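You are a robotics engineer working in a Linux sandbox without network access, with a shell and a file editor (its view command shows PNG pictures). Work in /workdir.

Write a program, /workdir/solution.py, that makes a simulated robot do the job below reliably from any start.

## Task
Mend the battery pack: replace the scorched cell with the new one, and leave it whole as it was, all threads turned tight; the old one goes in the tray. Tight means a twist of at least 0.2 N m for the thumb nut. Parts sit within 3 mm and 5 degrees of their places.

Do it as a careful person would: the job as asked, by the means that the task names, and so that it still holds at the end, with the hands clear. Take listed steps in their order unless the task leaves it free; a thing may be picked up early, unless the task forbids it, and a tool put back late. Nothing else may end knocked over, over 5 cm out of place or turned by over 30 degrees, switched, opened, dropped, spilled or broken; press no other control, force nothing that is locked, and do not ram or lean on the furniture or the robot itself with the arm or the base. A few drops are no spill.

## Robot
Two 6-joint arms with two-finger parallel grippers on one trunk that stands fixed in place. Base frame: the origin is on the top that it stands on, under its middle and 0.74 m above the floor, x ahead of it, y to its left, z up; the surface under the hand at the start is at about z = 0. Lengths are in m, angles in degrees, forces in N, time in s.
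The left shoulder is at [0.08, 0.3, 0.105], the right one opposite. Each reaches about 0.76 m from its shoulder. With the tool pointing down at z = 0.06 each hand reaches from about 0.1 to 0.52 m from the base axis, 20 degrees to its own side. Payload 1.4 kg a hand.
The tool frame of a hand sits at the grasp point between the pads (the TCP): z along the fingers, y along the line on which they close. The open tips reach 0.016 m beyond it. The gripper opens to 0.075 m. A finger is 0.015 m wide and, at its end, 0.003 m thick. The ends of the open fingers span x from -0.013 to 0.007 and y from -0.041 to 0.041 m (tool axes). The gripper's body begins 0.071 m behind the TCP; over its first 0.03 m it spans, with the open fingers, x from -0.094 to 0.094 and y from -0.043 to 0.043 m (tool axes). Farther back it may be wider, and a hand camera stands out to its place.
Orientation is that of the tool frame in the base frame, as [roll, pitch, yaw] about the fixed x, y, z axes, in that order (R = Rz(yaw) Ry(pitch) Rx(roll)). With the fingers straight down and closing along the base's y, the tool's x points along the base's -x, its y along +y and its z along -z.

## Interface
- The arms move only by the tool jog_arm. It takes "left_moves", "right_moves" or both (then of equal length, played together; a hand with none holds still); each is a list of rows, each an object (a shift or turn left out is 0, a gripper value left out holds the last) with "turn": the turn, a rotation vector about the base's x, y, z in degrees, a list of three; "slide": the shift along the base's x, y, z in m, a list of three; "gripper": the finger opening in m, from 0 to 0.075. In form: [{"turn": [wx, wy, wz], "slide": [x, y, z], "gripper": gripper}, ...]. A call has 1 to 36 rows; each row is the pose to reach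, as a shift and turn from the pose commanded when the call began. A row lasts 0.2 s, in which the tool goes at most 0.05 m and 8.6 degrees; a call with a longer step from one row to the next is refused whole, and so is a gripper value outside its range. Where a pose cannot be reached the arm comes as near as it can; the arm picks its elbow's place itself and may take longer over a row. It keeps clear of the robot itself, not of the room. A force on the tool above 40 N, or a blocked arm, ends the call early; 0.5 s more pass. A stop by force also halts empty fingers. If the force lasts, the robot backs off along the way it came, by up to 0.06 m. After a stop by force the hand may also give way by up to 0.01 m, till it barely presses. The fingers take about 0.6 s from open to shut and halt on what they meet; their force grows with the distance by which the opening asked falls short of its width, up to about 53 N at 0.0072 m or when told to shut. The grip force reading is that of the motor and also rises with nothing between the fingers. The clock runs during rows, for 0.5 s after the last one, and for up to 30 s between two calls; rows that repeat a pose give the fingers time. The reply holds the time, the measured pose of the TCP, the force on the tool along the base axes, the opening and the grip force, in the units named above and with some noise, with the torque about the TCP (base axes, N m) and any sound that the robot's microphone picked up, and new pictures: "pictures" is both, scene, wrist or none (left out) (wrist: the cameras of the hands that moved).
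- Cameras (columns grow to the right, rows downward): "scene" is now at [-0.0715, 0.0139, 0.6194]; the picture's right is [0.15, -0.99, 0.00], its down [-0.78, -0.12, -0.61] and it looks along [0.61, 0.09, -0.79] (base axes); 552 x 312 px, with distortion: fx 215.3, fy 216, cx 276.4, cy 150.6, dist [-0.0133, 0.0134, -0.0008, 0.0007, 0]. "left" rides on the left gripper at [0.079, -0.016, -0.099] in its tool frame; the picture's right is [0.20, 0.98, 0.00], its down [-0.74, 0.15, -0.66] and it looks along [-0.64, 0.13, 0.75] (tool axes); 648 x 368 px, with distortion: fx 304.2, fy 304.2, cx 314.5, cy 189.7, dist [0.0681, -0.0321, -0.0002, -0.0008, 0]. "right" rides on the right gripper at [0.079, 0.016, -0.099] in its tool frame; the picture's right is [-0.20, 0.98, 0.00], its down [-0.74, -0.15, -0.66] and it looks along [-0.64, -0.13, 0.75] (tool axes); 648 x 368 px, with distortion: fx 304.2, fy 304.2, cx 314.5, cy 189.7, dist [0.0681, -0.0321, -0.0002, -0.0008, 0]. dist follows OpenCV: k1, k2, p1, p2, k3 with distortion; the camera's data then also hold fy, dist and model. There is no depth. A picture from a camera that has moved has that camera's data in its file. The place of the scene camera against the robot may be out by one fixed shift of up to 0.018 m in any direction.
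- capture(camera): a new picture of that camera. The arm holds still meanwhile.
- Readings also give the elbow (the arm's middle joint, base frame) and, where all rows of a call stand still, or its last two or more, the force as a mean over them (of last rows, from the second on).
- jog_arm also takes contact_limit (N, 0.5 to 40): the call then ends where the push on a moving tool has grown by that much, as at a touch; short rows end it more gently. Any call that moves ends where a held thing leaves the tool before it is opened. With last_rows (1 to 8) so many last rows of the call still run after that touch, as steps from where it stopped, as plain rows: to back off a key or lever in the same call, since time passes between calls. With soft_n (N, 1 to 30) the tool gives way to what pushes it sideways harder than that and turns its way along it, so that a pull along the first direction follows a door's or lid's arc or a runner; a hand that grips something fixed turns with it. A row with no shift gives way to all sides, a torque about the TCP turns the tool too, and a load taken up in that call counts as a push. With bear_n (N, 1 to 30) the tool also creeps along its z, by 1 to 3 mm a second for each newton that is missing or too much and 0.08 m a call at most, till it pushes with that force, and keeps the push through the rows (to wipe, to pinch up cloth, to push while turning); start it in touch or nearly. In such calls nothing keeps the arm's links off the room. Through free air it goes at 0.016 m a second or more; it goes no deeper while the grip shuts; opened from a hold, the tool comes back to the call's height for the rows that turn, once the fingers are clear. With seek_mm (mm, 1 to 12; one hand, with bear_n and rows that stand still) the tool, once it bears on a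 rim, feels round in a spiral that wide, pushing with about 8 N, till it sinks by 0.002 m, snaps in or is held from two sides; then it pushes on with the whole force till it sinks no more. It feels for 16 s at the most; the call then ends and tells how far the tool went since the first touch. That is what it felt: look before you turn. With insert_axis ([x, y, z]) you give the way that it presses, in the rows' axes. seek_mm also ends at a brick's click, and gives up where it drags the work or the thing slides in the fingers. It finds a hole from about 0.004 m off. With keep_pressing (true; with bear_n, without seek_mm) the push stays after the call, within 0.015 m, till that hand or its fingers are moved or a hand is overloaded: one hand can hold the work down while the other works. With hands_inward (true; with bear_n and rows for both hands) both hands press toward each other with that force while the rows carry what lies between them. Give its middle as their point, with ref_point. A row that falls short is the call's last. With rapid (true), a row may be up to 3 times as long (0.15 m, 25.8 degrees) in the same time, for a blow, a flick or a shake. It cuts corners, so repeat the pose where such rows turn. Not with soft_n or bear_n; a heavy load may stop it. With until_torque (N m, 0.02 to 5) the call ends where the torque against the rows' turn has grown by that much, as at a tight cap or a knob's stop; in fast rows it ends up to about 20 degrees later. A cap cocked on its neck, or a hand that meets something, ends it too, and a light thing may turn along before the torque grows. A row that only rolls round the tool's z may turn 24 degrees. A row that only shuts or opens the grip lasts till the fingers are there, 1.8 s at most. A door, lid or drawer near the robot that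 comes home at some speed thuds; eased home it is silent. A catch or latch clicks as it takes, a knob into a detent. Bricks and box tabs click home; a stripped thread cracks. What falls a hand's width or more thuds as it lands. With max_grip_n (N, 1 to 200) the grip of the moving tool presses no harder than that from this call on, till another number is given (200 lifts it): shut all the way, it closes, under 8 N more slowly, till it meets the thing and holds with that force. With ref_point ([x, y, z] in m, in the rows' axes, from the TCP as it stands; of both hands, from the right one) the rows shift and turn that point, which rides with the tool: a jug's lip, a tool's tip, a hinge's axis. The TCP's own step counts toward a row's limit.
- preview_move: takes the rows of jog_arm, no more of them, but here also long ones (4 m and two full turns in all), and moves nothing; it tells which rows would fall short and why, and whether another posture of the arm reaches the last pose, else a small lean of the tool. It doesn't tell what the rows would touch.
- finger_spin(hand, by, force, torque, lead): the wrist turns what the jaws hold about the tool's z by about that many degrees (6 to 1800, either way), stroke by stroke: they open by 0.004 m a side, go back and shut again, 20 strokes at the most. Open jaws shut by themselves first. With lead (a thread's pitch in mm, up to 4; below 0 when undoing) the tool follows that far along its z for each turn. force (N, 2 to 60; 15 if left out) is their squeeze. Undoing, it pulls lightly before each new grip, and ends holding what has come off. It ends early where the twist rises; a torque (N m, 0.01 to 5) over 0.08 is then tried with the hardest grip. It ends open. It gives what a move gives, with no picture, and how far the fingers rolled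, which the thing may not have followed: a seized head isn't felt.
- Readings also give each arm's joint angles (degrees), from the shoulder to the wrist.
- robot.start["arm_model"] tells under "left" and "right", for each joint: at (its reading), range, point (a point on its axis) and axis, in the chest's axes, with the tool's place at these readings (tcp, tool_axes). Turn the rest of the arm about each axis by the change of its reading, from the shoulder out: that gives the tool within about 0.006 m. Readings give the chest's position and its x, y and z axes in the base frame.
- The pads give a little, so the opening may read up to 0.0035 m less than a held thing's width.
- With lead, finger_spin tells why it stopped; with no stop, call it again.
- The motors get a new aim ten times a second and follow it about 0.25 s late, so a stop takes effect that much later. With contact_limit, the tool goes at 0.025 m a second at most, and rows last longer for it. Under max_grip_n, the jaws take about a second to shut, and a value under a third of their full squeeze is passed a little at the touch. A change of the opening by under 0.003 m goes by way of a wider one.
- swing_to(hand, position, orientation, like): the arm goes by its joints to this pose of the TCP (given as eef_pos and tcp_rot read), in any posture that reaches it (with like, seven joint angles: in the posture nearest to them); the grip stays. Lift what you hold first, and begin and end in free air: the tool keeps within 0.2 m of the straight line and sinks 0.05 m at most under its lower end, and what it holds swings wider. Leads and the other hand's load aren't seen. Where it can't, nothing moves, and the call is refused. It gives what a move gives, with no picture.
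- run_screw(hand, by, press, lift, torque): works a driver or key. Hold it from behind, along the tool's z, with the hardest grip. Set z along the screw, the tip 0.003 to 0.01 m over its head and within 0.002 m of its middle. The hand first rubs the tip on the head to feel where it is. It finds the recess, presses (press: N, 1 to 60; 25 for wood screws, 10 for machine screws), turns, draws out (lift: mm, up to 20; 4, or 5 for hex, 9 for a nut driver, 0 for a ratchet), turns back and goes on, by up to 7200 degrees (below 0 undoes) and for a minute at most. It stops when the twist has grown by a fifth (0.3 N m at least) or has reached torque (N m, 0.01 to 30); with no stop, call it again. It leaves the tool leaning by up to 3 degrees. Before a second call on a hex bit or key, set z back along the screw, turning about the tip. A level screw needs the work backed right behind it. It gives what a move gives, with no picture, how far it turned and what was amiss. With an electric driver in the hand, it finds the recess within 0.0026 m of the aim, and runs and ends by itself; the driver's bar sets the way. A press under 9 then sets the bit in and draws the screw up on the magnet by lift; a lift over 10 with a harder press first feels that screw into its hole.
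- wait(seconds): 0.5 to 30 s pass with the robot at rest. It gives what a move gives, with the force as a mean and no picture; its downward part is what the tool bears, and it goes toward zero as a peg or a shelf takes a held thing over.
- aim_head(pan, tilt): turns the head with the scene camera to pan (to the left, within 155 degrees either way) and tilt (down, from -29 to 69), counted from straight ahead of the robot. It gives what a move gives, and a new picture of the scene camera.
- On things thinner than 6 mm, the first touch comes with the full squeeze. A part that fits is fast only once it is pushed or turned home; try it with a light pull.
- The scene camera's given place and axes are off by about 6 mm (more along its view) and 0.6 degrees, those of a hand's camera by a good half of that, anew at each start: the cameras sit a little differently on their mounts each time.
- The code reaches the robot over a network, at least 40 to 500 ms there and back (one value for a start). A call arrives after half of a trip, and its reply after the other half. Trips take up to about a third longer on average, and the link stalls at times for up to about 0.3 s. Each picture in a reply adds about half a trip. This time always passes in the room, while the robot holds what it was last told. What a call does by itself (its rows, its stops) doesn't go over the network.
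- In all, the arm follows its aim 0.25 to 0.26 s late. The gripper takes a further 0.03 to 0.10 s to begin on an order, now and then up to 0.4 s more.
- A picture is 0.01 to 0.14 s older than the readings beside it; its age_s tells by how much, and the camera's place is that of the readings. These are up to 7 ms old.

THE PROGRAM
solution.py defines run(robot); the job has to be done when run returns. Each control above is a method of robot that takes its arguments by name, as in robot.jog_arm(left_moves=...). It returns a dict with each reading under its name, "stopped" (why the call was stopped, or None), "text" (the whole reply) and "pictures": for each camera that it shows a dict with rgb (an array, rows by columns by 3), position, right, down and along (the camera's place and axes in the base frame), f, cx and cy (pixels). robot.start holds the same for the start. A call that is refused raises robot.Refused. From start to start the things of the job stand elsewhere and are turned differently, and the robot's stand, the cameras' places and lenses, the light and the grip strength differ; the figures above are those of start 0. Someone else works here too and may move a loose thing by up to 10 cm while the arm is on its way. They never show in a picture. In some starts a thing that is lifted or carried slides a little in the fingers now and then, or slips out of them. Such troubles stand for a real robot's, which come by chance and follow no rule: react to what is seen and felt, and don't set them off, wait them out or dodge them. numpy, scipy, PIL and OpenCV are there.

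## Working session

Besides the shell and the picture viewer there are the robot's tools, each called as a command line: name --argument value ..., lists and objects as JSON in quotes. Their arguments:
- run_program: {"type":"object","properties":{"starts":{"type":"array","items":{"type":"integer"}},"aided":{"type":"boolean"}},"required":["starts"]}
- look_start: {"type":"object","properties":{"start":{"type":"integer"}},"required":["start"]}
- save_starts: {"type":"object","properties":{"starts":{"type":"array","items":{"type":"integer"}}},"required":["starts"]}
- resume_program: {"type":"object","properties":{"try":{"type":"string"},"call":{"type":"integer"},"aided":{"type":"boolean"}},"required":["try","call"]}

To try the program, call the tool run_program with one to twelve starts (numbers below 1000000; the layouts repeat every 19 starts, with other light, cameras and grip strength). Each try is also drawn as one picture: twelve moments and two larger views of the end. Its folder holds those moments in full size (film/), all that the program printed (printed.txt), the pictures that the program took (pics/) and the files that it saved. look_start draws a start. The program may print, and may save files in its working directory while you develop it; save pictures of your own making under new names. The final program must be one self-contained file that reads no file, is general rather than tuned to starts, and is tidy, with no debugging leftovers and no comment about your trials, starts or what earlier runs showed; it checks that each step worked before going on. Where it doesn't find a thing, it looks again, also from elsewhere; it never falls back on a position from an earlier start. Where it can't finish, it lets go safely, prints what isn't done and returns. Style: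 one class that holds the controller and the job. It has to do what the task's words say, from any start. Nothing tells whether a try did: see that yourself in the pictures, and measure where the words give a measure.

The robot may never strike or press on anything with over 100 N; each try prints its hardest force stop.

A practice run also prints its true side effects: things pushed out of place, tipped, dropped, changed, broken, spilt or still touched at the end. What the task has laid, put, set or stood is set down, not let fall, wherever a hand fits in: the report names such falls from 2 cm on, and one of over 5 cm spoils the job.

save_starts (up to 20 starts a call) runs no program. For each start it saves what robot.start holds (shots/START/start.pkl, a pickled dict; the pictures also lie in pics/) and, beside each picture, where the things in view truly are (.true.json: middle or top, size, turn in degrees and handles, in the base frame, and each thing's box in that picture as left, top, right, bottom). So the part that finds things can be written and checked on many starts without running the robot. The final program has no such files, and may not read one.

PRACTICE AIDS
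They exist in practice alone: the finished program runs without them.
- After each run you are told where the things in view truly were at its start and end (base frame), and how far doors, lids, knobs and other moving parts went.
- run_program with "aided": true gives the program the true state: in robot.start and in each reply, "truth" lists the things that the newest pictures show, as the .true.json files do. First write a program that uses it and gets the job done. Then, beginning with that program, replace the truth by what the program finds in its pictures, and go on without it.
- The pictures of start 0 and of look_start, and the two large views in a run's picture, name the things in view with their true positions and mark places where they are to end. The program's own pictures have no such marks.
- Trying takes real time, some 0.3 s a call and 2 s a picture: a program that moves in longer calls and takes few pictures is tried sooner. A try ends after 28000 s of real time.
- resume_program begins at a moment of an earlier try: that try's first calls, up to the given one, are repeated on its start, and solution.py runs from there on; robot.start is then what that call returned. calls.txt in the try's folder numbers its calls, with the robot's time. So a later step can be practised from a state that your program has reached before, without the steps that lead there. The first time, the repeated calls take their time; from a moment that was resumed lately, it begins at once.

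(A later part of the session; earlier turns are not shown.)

```bash
cd /workdir; sed -n '/MARK loose/,$p' runs/021_start16/log.txt | cut -c1-210 | grep -v truth | head -70; echo; sed -n '/MARK loose/,$p' runs/021_start1/log.txt | cut -c1-260 | head -12
```

```text
#23 t=87 r=109 MARK loose
plan [(1, 10, 120, 40), (0, 40, 45, 40)]
plan [(1, 10, 120, 40), (0, 40, 45, 40)]
#24 t=96 r=113 travel to [ 288. -315.  123.] [ -3. -11. 112.  68.   5. -25.] room 12 miss [-1.1  0.4 -4.9  0.1  0.1  0.3]
#25 t=96 r=115 pack 0.93 827 [ 0.1 -1.  -0.4 -0.3  0.2 -0.2] off [ 0.  -0.2  2.6 -0.3 -3.9] at [ 294.8 -232.4] -93.6
#26 t=101 r=118 travel to [ 292. -113.  167.] [-57.  20.  78.  45. -13.  16.] room 25 miss [-0.9 -0.8 -1.5 -0.   0.2 -0.4]
#28 t=101 r=122 pack 0.89 447 [-7.  -6.8  8.1 -2.   3.   1.6] off [0.  0.  0.7 1.8 3.6] at [ 300.6 -236.6] -93.7
#29 t=107 r=124 travel to [ 308. -149.  122.] [-54.  36.  62.  56. -33.  44.] room 12 miss [ 0.3  0.3 -0.5 -0.   0.3  0. ]
#30 t=107 r=126 pack 0.88 311 [-1.   1.7  3.  -0.1 -0.1 -0.1] off [-0.   0.   0.8  1.7  3.6] at [ 299.8 -234.9] -93.7
#31 t=114 r=129 travel to [ 301. -148.  122.] [-63.  25.  81.  34.   7. -15.] room 12 miss [-0.1  0.8  7.1  0.  -0.8  0.5]
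#32 t=114 r=131 pack 0.83 620 [ 1.8  2.   2.2  0.4 -0.1  0.6] off [0.2 0.  0.2 2.2 2.7] at [ 300.9 -236.1] -92.4
#33 t=117 r=134 move [ 300.1 -149.7   93.8] miss [ 1.2 -2.2  1.9 -0.5 -0.   0.1] F [2.6, -4.2, -0.9]
#34 t=118 r=135 move [ 300.1 -149.7   93.8] miss [-2.5  2.5 -6.3  0.8  0.4 -0.3] F [0.6, 0.6, -0.5]
#35 t=120 r=135 move [ 300.1 -149.7   93.8] miss [ 2.1 -0.9  2.2 -0.3 -0.   0. ] F [-1.0, 3.4, -0.4]
#36 t=122 r=140 grip 0.000 tool [ 297.8 -149.1   91.8] F [-0.1, 0.1, -0.2] [-0.1, -0.04, 0.0] gap 0.0243 5.9
#37 t=124 r=144 travel to [ 296. -319.  123.] [ -4. -10. 113.  66.   6. -27.] room 12 miss [-0.3  0.1  2.  -0.   0.1  0.2]
#38 t=124 r=149 pack 0.84 767 [-6.3  2.8 -0.7 -0.3  0.1 -1.5] off [ 0.  -0.2  2.6 -0.3 -3.9] at [ 295.3 -231.9] -93.9
#39 t=128 r=160 travel to [ 288. -314.  123.] [ -3. -11. 113.  67.   6. -25.] room 12 miss [-1.6  0.1  1.2 -0.4 -0.3 -0.4]
#40 t=128 r=163 pack 0.86 799 [-1.  -1.6 -0.3 -0.3  0.1  0. ] off [ 0.  -0.2  2.6 -0.2 -3.9] at [ 294.9 -232.2] -93.9
#41 t=131 r=172 move [ 288.  -314.6   94.9] miss [ 0.9 -0.5 -1.3 -0.3 -0.  -0. ] F [1.1, -0.1, 1.3]
#42 t=133 r=178 move [ 288.  -314.6   94.9] miss [ 0.8 -0.4  1.   0.1  0.   0.3] F [0.7, -0.9, 0.6]
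#43 t=134 r=185 move [ 288.  -314.6   94.9] miss [ 0.3  0.7  0.4  0.1 -0.   0.1] F [1.3, -0.1, -0.2]
#44 t=136 r=189 grip 0.000 tool [ 287.7 -315.    94.5] F [0.3, 0.5, 1.1] [0.07, 0.06, 0.01] gap 0.0237 49.7
>> right guard 0.12 stop False T [0.09, -0.02, 0.05] F [-3.3, 0.3, -0.3] other T [0.06, 0.07, -0.02] F [1.0, -3.2, 1.0] gap 0.0237 0.0243
>>    loaded rel ['118', '149'] pack [ 293. -233.   47.] yaw -94.0 tilt 0.0
#49 t=145 r=219 pack 0.81 825 [-0.4  0.6  0.   0.1  0.1  0.2] off [ 0.  -0.2  2.6 -0.2 -3.9] at [ 294.7 -232.1] -93.7
#50 t=148 r=228 move [ 288.1 -314.6   94.9] miss [-0.2  0.8 -0.2  0.   0.2  0.2] F [-0.2, -0.5, -0.4]
#51 t=150 r=234 grip 0.000 tool [ 288.2 -314.7   95. ] F [0.4, 1.0, -0.3] [-0.07, 0.02, 0.0] gap 0.0238 50.0
>> right guard 0.12 stop False T [-0.06, 0.04, 0.03] F [2.8, 0.4, 1.3] other T [0.11, 0.05, -0.04] F [2.0, -2.7, 1.4] gap 0.0238 0.0243
>>    loaded rel ['118', '90'] pack [ 293. -233.   47.] yaw -94.0 tilt 0.0
#56 t=159 r=271 pack 0.81 824 [ 0.6 -0.4 -0.2 -0.  -0.2 -0.1] off [ 0.  -0.2  2.6 -0.2 -3.9] at [ 294.5 -232.3] -93.8
#57 t=162 r=292 move [ 287.7 -314.8   94.9] miss [-1.5 -0.2 -2.6 -0.1  0.9 -0.1] F [0.1, 0.3, 4.4]
#58 t=164 r=300 move [ 287.7 -314.8   94.9] miss [-1.5 -0.3 -2.1 -0.1  0.6 -0. ] F [-2.4, -0.2, 4.9]
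#59 t=165 r=308 grip 0.000 tool [ 289.3 -314.    96.7] F [-2.3, 0.0, 3.1] [-0.01, 0.03, 0.02] gap 0.0236 50.0
>> right guard 0.12 stop False T [-0.39, 0.16, 0.07] F [0.9, 0.9, 8.1] other T [0.05, -0.01, 0.0] F [1.9, -1.6, -0.3] gap 0.0236 0.0243
>>    loaded rel ['118', '31'] pack [ 293. -233.   47.] yaw -94.0 tilt 0.0
#64 t=174 r=353 pack 0.83 809 [-1.1  0.8 -0.   0.  -0.1 -0. ] off [ 0.  -0.2  2.6 -0.2 -3.8] at [ 293.7 -232.1] -94.0
#65 t=178 r=371 move [ 286.6 -314.6   94.9] miss [-4.2  2.7  3.   0.8  0.6  0.1] F [2.2, -0.3, 1.8]
#66 t=179 r=378 move [ 286.6 -314.6   94.9] miss [ 0.3  1.2  2.5  0.5 -0.5  0.1] F [2.6, -0.3, -1.1]
#67 t=181 r=384 grip 0.000 tool [ 284.5 -312.4   92.1] F [2.1, -0.2, 0.5] [-0.14, -0.14, -0.09] gap 0.0236 49.9
>> right guard 0.12 stop False T [-0.3, -0.02, 0.07] F [2.4, 0.0, 0.9] other T [0.0, -0.02, -0.06] F [0.4, -1.4, 1.2] gap 0.0236 0.0242
>>    loaded rel ['125', '-23'] pack [ 283. -233.   47.] yaw -100.0 tilt 1.0
#72 t=190 r=421 pack 0.80 804 [-7.5  0.8 -0.   0.1  0.1 -5.1] off [ 0.  -0.2  2.6 -0.2 -3.8] at [ 286.4 -231.3] -99.0
#73 t=196 r=448 move [ 272.2 -312.8   94.9] miss [-12.1  -3.7  -5.1  -1.3   2.6  -0.4] F [2.9, 0.1, 5.4]
#74 t=198 r=456 move [ 272.2 -312.8   94.9] miss [-10.1  -3.3  -4.6  -1.    3.5  -0. ] F [2.5, 0.1, 10.2]
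#75 t=200 r=463 grip 0.000 tool [ 274.  -312.5   94.1] F [1.4, 1.8, 4.1] [0.08, 0.01, -0.01] gap 0.0001 38.0
Traceback (most recent call last):
  File "solution.py", line 1807, in run
    try: job(s)
         ~~~^^^
  File "solution.py", line 1796, in job
    try: s.tighten_nuts()
         ~~~~~~~~~~~~~~^^
  File "solution.py", line 1583, in tighten_nuts
    self.wrench(own, twist)
    ~~~~~~~~~~~^^^^^^^^^^^^
  File "solution.py", line 1793, in wrench
    w(*a)
    ~^^^^
  File "solution.py", line 1545, in wrench
    self.grip_nut(stroke, 200)
    ~~~~~~~~~~~~~^^^^^^^^^^^^^
  File "solution.py", line 1540, in grip_nut
    raise RuntimeError(f"the fingers missed the nut {stroke.post}")
RuntimeError: the fingers missed the nut 1

#75 t=200 r=463 MARK end

#21 t=66 r=87 MARK loose
plan [(0, 40, 75, 40), (1, 0, 300, 35)]
plan [(0, 40, 75, 40), (1, 0, 300, 35)]
#22 t=75 r=94 travel to [307. 133. 122.] [-27. -23. 127.  36. -21.  23.] room 12 miss [ 1.  -0.7 -2.  -0.3  0.1  0.1]
#23 t=75 r=96 pack 0.82 596 [ 0.7 -0.9 -0.3 -0.   0.   0.6] off [ 0.1 -0.   3.6  2.8  0.7] at [256.6  65.1] -131.0
   !! 24 stopped in row 9 (right hand): the force on the tool passed its limit at 40 N (the readings are from after the stop); the commanded pose is now the measured one ['the right forearm leant on something, up to 6 N', 'stops so far: 1, the hardest at 40 N'
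Traceback (most recent call last):
  File "solution.py", line 1807, in run
    try: job(s)
         ~~~^^^
  File "solution.py", line 1796, in job
    try: s.tighten_nuts()
```

View /workdir/runs/021_start1/film.png

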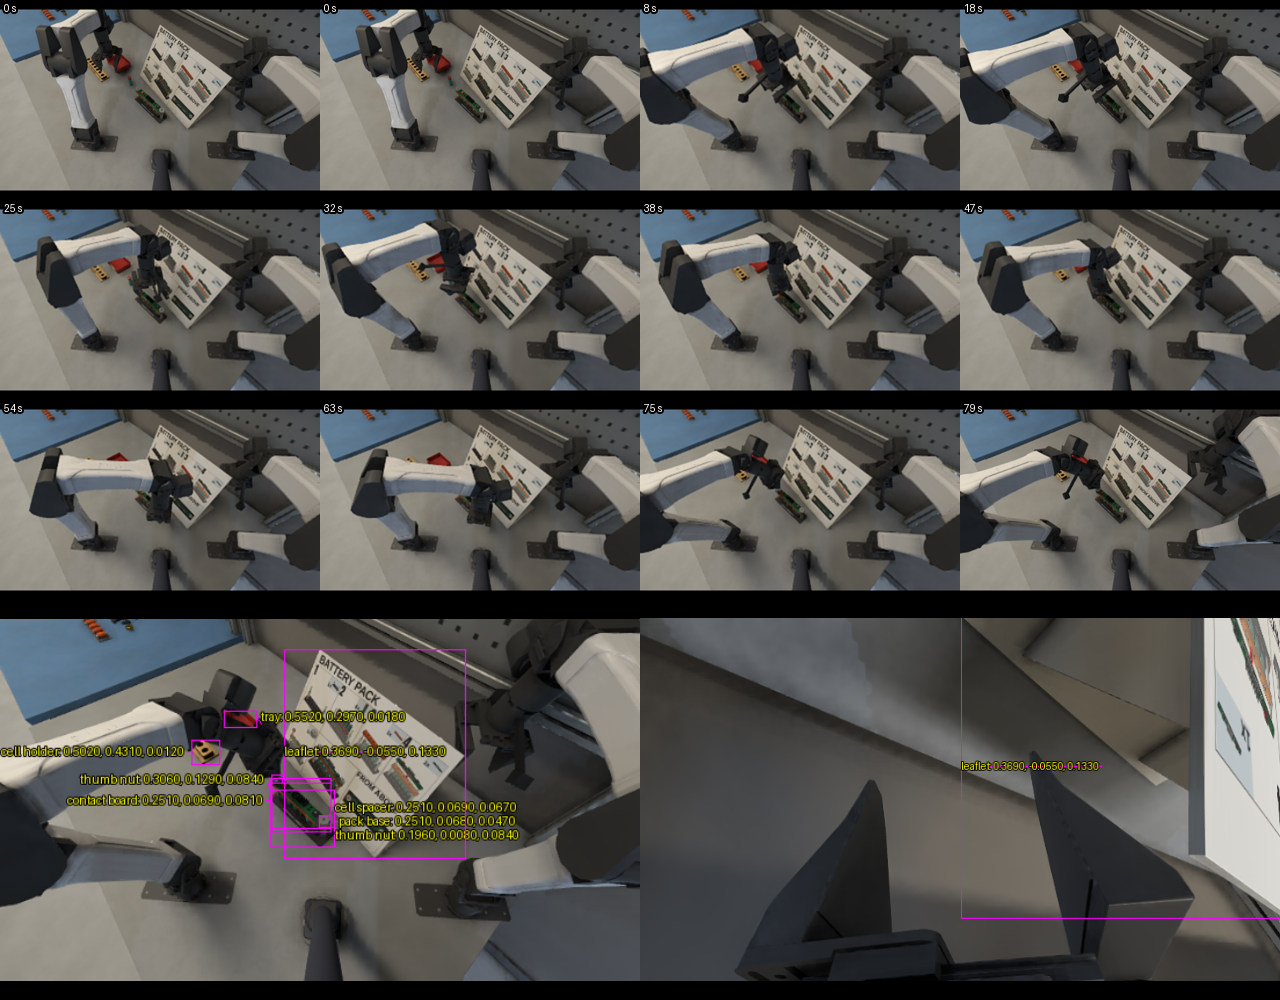

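```bash
cd /workdir; for n in 9 0; do sed -n '/MARK loose/,/Traceback/p' runs/021_start$n/log.txt | grep -E "guard|rel|grip|pack |plan" | grep -v truth | sed -E 's/ t=[0-9]+ r=[0-9]+//; s/off \[.*\] at/at/; s/gap.*//; s/, /,/g' | cut -c1-150 | head -64; echo; done; grep '!! 24' runs/021_start1/log.txt
```

```text
plan [(1,0,120,25),(0,40,345,32)]
#37 pack 0.91 498 [-2.6 -0.1  0.3 -0.3  0.1  0.2] at [ 338. -265.] -31.1
#40 grip 0.000 tool [ 338.2 -265.3   78.6] F [0.9,0.4,-0.4] [0.0,0.06,0.05] 
#45 grip 0.038 tool [ 317.7 -264.    79.5] F [1.5,-0.1,0.2] [-0.09,0.01,0.0] 
#47 pack 0.89 482 [ 1.  -1.   0.4  0.2 -0.2 -0.1] at [ 317.3 -264.7] -30.9
plan [(1,0,120,26),(0,40,345,32)]
#49 pack 0.89 794 [ 1.3 -3.   0.5 -0.1 -0.2 -0.3] at [ 317.4 -266. ] -31.1
#52 pack 0.79 413 [ 7.8 10.7 -2.6  2.3 -0.1 -2.5] at [ 313.3 -269.6] -34.2
#54 pack 0.75 586 [ 1.   0.2  5.1 -1.3  0.4  0. ] at [ 319.6 -266.7] -31.4
#56 pack 0.83 283 [ 0.7  1.1  3.4 -0.2  0.1  0.6] at [ 319.8 -266.6] -30.7
#58 grip 0.000 tool [ 245.  -220.8   93.3] F [1.1,-2.6,-0.5] [0.05,0.0,0.03] 
#60 pack 0.83 738 [-0.8 -0.6  0.2 -0.1 -0.2 -0.9] at [ 318.2 -266.7] -31.5
#62 grip 0.000 tool [ 388.3 -309.1   94.1] F [-2.8,-0.3,0.0] [-0.03,-0.07,0.02] 
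>> right guard 0.12 stop False T [0.16,0.15,0.08] F [-2.7,-0.8,0.2] other T [0.01,-0.02,-0.01] F [1.2,-1.5,-0.2] 
>>    loaded rel ['121','138'] pack [ 318. -265.   47.] yaw -32.0 tilt 0.0
#67 pack 0.81 792 [ 0.   0.4  0.1  0.2 -0.1  0.1] at [ 317.9 -267. ] -31.5
#69 grip 0.000 tool [ 388.  -310.2   95.4] F [0.6,0.5,0.0] [-0.07,0.0,-0.03] 
>> right guard 0.12 stop False T [-0.06,0.08,0.08] F [-2.6,0.6,-0.2] other T [0.03,-0.02,0.01] F [-0.1,-0.7,-0.1] 
>>    loaded rel ['121','79'] pack [ 318. -265.   47.] yaw -32.0 tilt 0.0
#74 pack 0.79 773 [0.1 0.2 0.4 0.  0.  0. ] at [ 318.1 -267. ] -31.5
#77 grip 0.000 tool [ 388.2 -309.1   96.7] F [-0.1,-0.4,0.4] [0.0,0.0,0.02] 
>> right guard 0.12 stop False T [-0.07,0.0,0.1] F [-1.1,0.0,0.5] other T [0.06,0.01,-0.04] F [0.1,-1.7,0.0] 
>>    loaded rel ['121','21'] pack [ 318. -265.   47.] yaw -32.0 tilt 0.0
#82 pack 0.79 771 [-0.3  0.1 -0.4 -0.1  0.2  0. ] at [ 318.6 -266.9] -31.5
#84 grip 0.000 tool [ 389.  -309.3   94.7] F [-1.3,-0.2,-0.7] [-0.01,-0.11,0.03] 
>> right guard 0.12 stop False T [0.04,-0.01,0.12] F [-3.5,0.0,0.1] other T [0.01,0.0,0.01] F [-0.5,-1.7,0.3] 
>>    loaded rel ['121','-38'] pack [ 318. -265.   47.] yaw -32.0 tilt 0.0
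#89 pack 0.79 771 [-0.4  0.8  0.3 -0.  -0.   0.1] at [ 318.5 -266.5] -31.5
#91 grip 0.000 tool [ 388.7 -308.4   95.1] F [2.0,-0.1,-0.3] [0.03,-0.07,0.06] 
>> right guard 0.12 stop True T [-0.12,-0.31,-0.05] F [0.9,0.5,1.0] other T [0.08,0.02,0.02] F [0.3,-0.5,-0.1] 
>>    loaded rel ['121','-67'] pack [ 317. -264.   47.] yaw -32.0 tilt 0.0
#96 pack 0.79 767 [-0.3 -0.5 -0.3 -0.1  0.1 -0.4] at [ 318.5 -266.3] -31.7
#98 grip 0.000 tool [ 388.  -309.3   95.1] F [-2.1,-1.3,0.6] [-0.04,-0.11,0.0] 
>>    held rel ['121','-67'] pack [ 317. -264.   47.] yaw -32.0 tilt 0.0
#103 grip 0.000 tool [ 245.2 -218.6   92.8] F [-1.0,0.5,0.2] [-0.1,0.0,0.08] 
>> left guard 0.12 stop False T [-0.11,-0.2,0.07] F [-1.3,4.0,-0.4] other T [0.0,0.0,0.01] F [-0.5,-0.1,-0.5] 
>>    loaded rel ['63','-67'] pack [ 319. -262.   47.] yaw -34.0 tilt 0.0
#108 pack 0.75 263 [-2.5  3.5 -0.1  0.2  0.7 -1.7] at [ 318.5 -264.8] -32.9
#111 grip 0.000 tool [ 245.  -214.3   90.7] F [0.2,0.3,1.2] [0.12,-0.09,0.0] 
>> left guard 0.12 stop True T [0.15,-0.11,-0.16] F [-1.9,5.1,-0.5] other T [-0.01,0.05,-0.04] F [-0.8,1.4,0.7] 
>>    loaded rel ['57','-67'] pack [ 319. -264.   47.] yaw -33.0 tilt 0.0
#116 pack 0.72 312 [ 4.4 -2.5 -1.4  0.3 -0.3  1.1] at [ 319.9 -266.7] -31.8
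#119 grip 0.000 tool [ 245.3 -219.3   92.6] F [0.0,2.5,0.6] [-0.07,0.01,-0.04] 
>>    held rel ['57','-67'] pack [ 319. -264.   47.] yaw -33.0 tilt 0.0
#122 grip 0.000 tool [ 389.3 -309.4   95. ] F [0.2,0.1,-0.7] [0.02,0.03,0.03] 
>> right guard 0.3 stop True T [-0.04,-0.17,-0.08] F [0.8,0.8,0.5] other T [0.08,0.08,0.0] F [0.8,-1.2,0.6] 
>>    loaded rel ['58','-91'] pack [ 320. -264.   47.] yaw -34.0 tilt 0.0
#127 pack 0.81 767 [ 1.1  1.4 -0.4  0.   0.  -1.6] at [ 320.6 -265.9] -32.9
#129 grip 0.000 tool [ 389.4 -310.5   95.1] F [0.0,-0.6,-0.4] [-0.04,0.01,-0.01] 
>>    held rel ['58','-91'] pack [ 320. -264.   47.] yaw -34.0 tilt 0.0
#134 grip 0.000 tool [ 248.  -217.6   92.5] F [0.9,-2.9,0.9] [0.0,-0.05,0.07] 
>> left guard 0.3 stop False T [-0.25,-0.21,0.13] F [-6.2,11.6,-5.9] other T [0.07,0.1,0.0] F [0.7,-0.3,0.6] 
>>    loaded rel ['5','-91'] pack [ 323. -258.   47.] yaw -38.0 tilt 0.0
#139 pack 0.80 263 [ 1.4  5.4  0.5 -0.2  0.1 -3.8] at [ 322.8 -260.3] -36.9
#142 grip 0.000 tool [ 263.6 -209.6  105. ] F [0.6,-3.8,4.4] [-0.04,-0.03,0.0] 

plan [(0,40,75,30),(1,10,300,30)]
plan [(0,40,75,30),(1,10,300,30)]
#38 pack 0.86 520 [ 0.4 -0.6 -1.8  0.2  0.1  0.6] at [295.   30.2] -134.1
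#41 pack 0.81 571 [ -1.  -13.   -0.8  -2.3   0.3  -3.1] at [287.7  32.5] -136.0
#43 pack 0.79 632 [-1.1  0.9  1.5  0.9  0.4  0.1] at [289.8  30.2] -135.5
#45 pack 0.79 516 [ 1.4 -0.6 -0.3  0.3  0.2 -0.3] at [291.   28.6] -136.1
#49 grip 0.000 tool [233.2 -28.8  94.1] F [-0.5,-0.7,0.2] [0.05,-0.05,0.01] 
#51 pack 0.85 592 [ 3.1  0.3 -1.4 -0.   0.   1.8] at [293.7  28.3] -134.3
#55 grip 0.000 tool [349.6  90.   98. ] F [0.2,0.6,4.3] [0.07,0.13,0.0] 
>> left guard 0.12 stop False T [-0.02,0.43,0.07] F [1.8,0.1,6.0] other T [-0.04,0.0,0.04] F [0.1,-0.2,0.1] 
>>    loaded rel ['61','-162'] pack [292.  30.  47.] yaw -136.0 tilt 1.0
#60 pack 0.81 693 [ 1.6 -2.5 -0.3  0.2  0.2 -2.5] at [295.   26.5] -136.5
#63 grip 0.000 tool [353.3  89.   92.3] F [1.3,0.3,1.6] [0.17,-0.04,-0.02] 
>> left guard 0.12 stop False T [0.02,-0.05,0.08] F [-2.3,1.2,-0.3] other T [-0.01,-0.09,-0.01] F [-0.1,0.8,-0.9] 
>>    loaded rel ['1','-158'] pack [296.  25.  47.] yaw -140.0 tilt 0.0
#68 pack 0.84 664 [ 1.4 -2.   0.6 -0.4  0.1 -1. ] at [296.1  25.5] -137.5
#71 grip 0.000 tool [353.7  85.4  94.9] F [-1.4,0.2,0.9] [0.11,0.05,0.04] 
>> left guard 0.12 stop False T [0.06,0.17,0.09] F [-2.7,0.1,-1.1] other T [-0.06,0.0,0.02] F [-0.1,0.6,1.1] 
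>>    loaded rel ['-57','-159'] pack [295.  25.  47.] yaw -139.0 tilt 0.0
#76 pack 0.82 640 [ 0.1 -2.7 -0.2  0.  -0.1 -1.1] at [296.8  23.8] -138.4
#79 grip 0.000 tool [355.7  84.2  93.2] F [1.2,0.1,0.1] [-0.05,0.11,-0.04] 
>> left guard 0.12 stop True T [0.06,-0.19,-0.06] F [3.7,-0.9,2.7] other T [0.0,-0.02,-0.03] F [-0.1,-0.1,-0.7] 
>>    loaded rel ['-69','-159'] pack [296.  25.  47.] yaw -140.0 tilt 0.0
#84 pack 0.84 659 [ 0.7  1.1 -0.2 -0.1  0.  -0. ] at [297.   23.4] -138.6
#87 grip 0.000 tool [357.4  82.3  92.7] F [-0.4,0.4,0.5] [-0.04,0.14,-0.02] 
>>    held rel ['-69','-158'] pack [297.  24.  47.] yaw -141.0 tilt 0.0
#92 grip 0.000 tool [236.1 -31.9  94. ] F [-0.1,0.8,-1.1] [0.03,0.08,0.01] 
>> right guard 0.12 stop False T [0.34,-0.15,0.09] F [-4.3,-5.2,-1.9] other T [-0.05,0.2,-0.07] F [-0.4,0.9,0.7] 
>>    loaded rel ['-69','139'] pack [299.  23.  47.] yaw -140.0 tilt 0.0
#97 pack 0.74 592 [ 1.8 -1.6  0.4  0.5  0.1 -2. ] at [298.3  21. ] -140.2
#100 grip 0.000 tool [241.5 -30.9 100. ] F [0.8,-3.1,5.4] [-0.02,-0.08,-0.03] 
>> right guard 0.12 stop True T [-0.03,0.15,-0.1] F [0.3,-0.9,-0.5] other T [0.05,0.04,0.0] F [0.1,1.3,0.1] 
>>    loaded rel ['-68','139'] pack [299.  25.  47.] yaw -141.0 tilt 0.0
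#105 pack 0.72 522 [-2.8  2.1 -0.4 -0.1  0.3 -1.3] at [298.9  20.9] -142.5
#108 grip 0.000 tool [234.6 -28.5  94.1] F [-1.2,-2.0,-0.2] [-0.02,-0.03,0.01] 
>>    held rel ['-68','139'] pack [299.  26.  47.] yaw -141.0 tilt 0.0
#113 grip 0.000 tool [362.9  78.2  92.7] F [-1.1,1.2,-0.7] [0.0,-0.01,0.12] 
>> left guard 0.3 stop False T [-0.04,0.12,0.2] F [3.3,-0.9,-1.5] other T [-0.04,0.01,0.01] F [0.0,-1.2,-1.1] 
>>    loaded rel ['-118','143'] pack [302.  21.  47.] yaw -147.0 tilt 0.0
#118 pack 0.82 682 [ 0.8  2.5  0.1 -0.  -0.  -0.1] at [299.   21.8] -142.7
#121 grip 0.000 tool [361.7  77.2  96.7] F [-0.3,-0.2,1.5] [0.05,0.08,-0.02] 
>> left guard 0.3 stop True T [0.17,0.23,-0.2] F [5.8,-2.0,1.8] other T [-0.05,-0.03,0.0] F [-0.1,0.9,0.4] 
>>    loaded rel ['-120','141'] pack [300.  23.  47.] yaw -145.0 tilt 0.0
#126 pack 0.80 635 [ 1.1 -2.3 -0.4  0.1 -0.  -1.3] at [300.1  21. ] -143.8
#129 grip 0.000 tool [365.3  74.4  94.6] F [-1.7,1.2,0.5] [0.01,-0.02,0.03] 
>>    held rel ['-120','141'] pack [301.  21.  47.] yaw -146.0 tilt 0.0
#134 grip 0.000 tool [233.5 -28.4  94.1] F [-1.2,-2.8,0.2] [0.14,0.02,0.05] 
>> right guard 0.3 stop False T [0.22,-0.04,0.1] F [-4.4,-3.4,-0.1] other T [-0.03,0.09,-0.01] F [-0.7,0.1,0.1] 
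>>    loaded rel ['-119','82'] pack [301.  22.  47.] yaw -147.0 tilt 0.0
#139 pack 0.70 512 [ 3.1 -3.3  0.5  0.2 -0.1 -3.7] at [301.9  17.2] -147.9
#142 grip 0.000 tool [233.9 -27.4  95.8] F [0.1,-1.2,0.1] [0.03,-0.04,-0.03] 
>> right guard 0.3 stop False T [-0.14,0.26,0.18] F [-1.0,-1.5,-0.2] other T [0.06,0.02,-0.03] F [-0.4,0.4,0.3] 
>>    loaded rel ['-119','26'] pack [301.  22.  47.] yaw -148.0 tilt 1.0
#147 pack 0.71 523 [-0.8  0.9 -0.2  0.2  0.3 -1.3] at [302.9  16.7] -149.3
#150 grip 0.000 tool [235.  -26.5  95.6] F [-1.2,-2.4,0.6] [0.01,-0.01,-0.03] 
>> right guard 0.3 stop False T [-0.04,0.16,0.24] F [-2.0,-2.9,-0.8] other T [-0.06,0.07,-0.06] F [-0.6,0.7,-0.8] 
>>    loaded rel ['-119','-28'] pack [300.  26.  47.] yaw -150.0 tilt 0.0
#155 pack 0.67 489 [-1.3  4.2 -0.5  0.1 -0.  -2.3] at [303.   18.7] -151.7
#158 grip 0.000 tool [237.9 -23.   96.5] F [2.8,-3.5,5.8] [-0.12,0.14,-0.23] 
>> right guard 0.3 stop True T [-0.02,0.09,-0.2] F [0.7,0.2,-1.1] other T [-0.01,-0.01,0.04] F [-0.2,-0.2,1.1] 
>>    loaded rel ['-119','-31'] pack [292.  40.  47.] yaw -159.0 tilt 0.0
#163 pack 0.70 491 [ -6.7  13.1   0.2  -0.2   0.1 -10.2] at [296.7  33.7] -162.3
#166 grip 0.000 tool [224.9  11.3  96.2] F [1.8,-1.0,2.4] [-0.05,-0.08,0.0] 

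   !! 24 stopped in row 9 (right hand): the force on the tool passed its limit at 40 N (the readings are from after the stop); the commanded pose is now the measured one ['the right forearm leant on something, up to 6 N', 'stops so far: 1, the hardest at 40 N', 'stopped in row 9 (right hand): the force on the tool passed its limit at 40 N (the readings are from after the stop); the commanded pose is now the measured one']
```

```bash
cd /workdir; wc -l src/*.py; ls tmp | head -100
```

```text
  316 src/ctrl.py
   84 src/devbase.py
   81 src/geom.py
  780 src/job.py
   65 src/kin.py
   21 src/model.py
  119 src/shapes.py
  314 src/vision.py
 1780 total
a.txt
allfake.sh
b.txt
base.py
cases.py
d16.pkl
dbg.py
dev.py
e1.py
e10.py
e11.py
e12.py
e2.py
e3.py
e4.py
e5.py
e6.py
e7.py
e8.py
e9.py
ed1.py
ed2.py
ed3.py
fake.py
fk
kin.py
lay.py
m.png
m2.png
m3.png
map.py
mk.py
mont.py
o1.txt
o2.txt
scenes0.png
scenes1.png
src_old
src_old2
src_old3
t1.py
t10.py
t11.py
t12.py
t13.py
t14.py
t2.py
t20.py
t21.py
t22.py
t23.py
t24.py
t3.py
t30.py
t31.py
t32.py
t33.py
t4.py
t5.py
t6.py
t7.py
t8.py
t9.py
tab.py
top.py
tri.py
v1.py
vision_old.py
```

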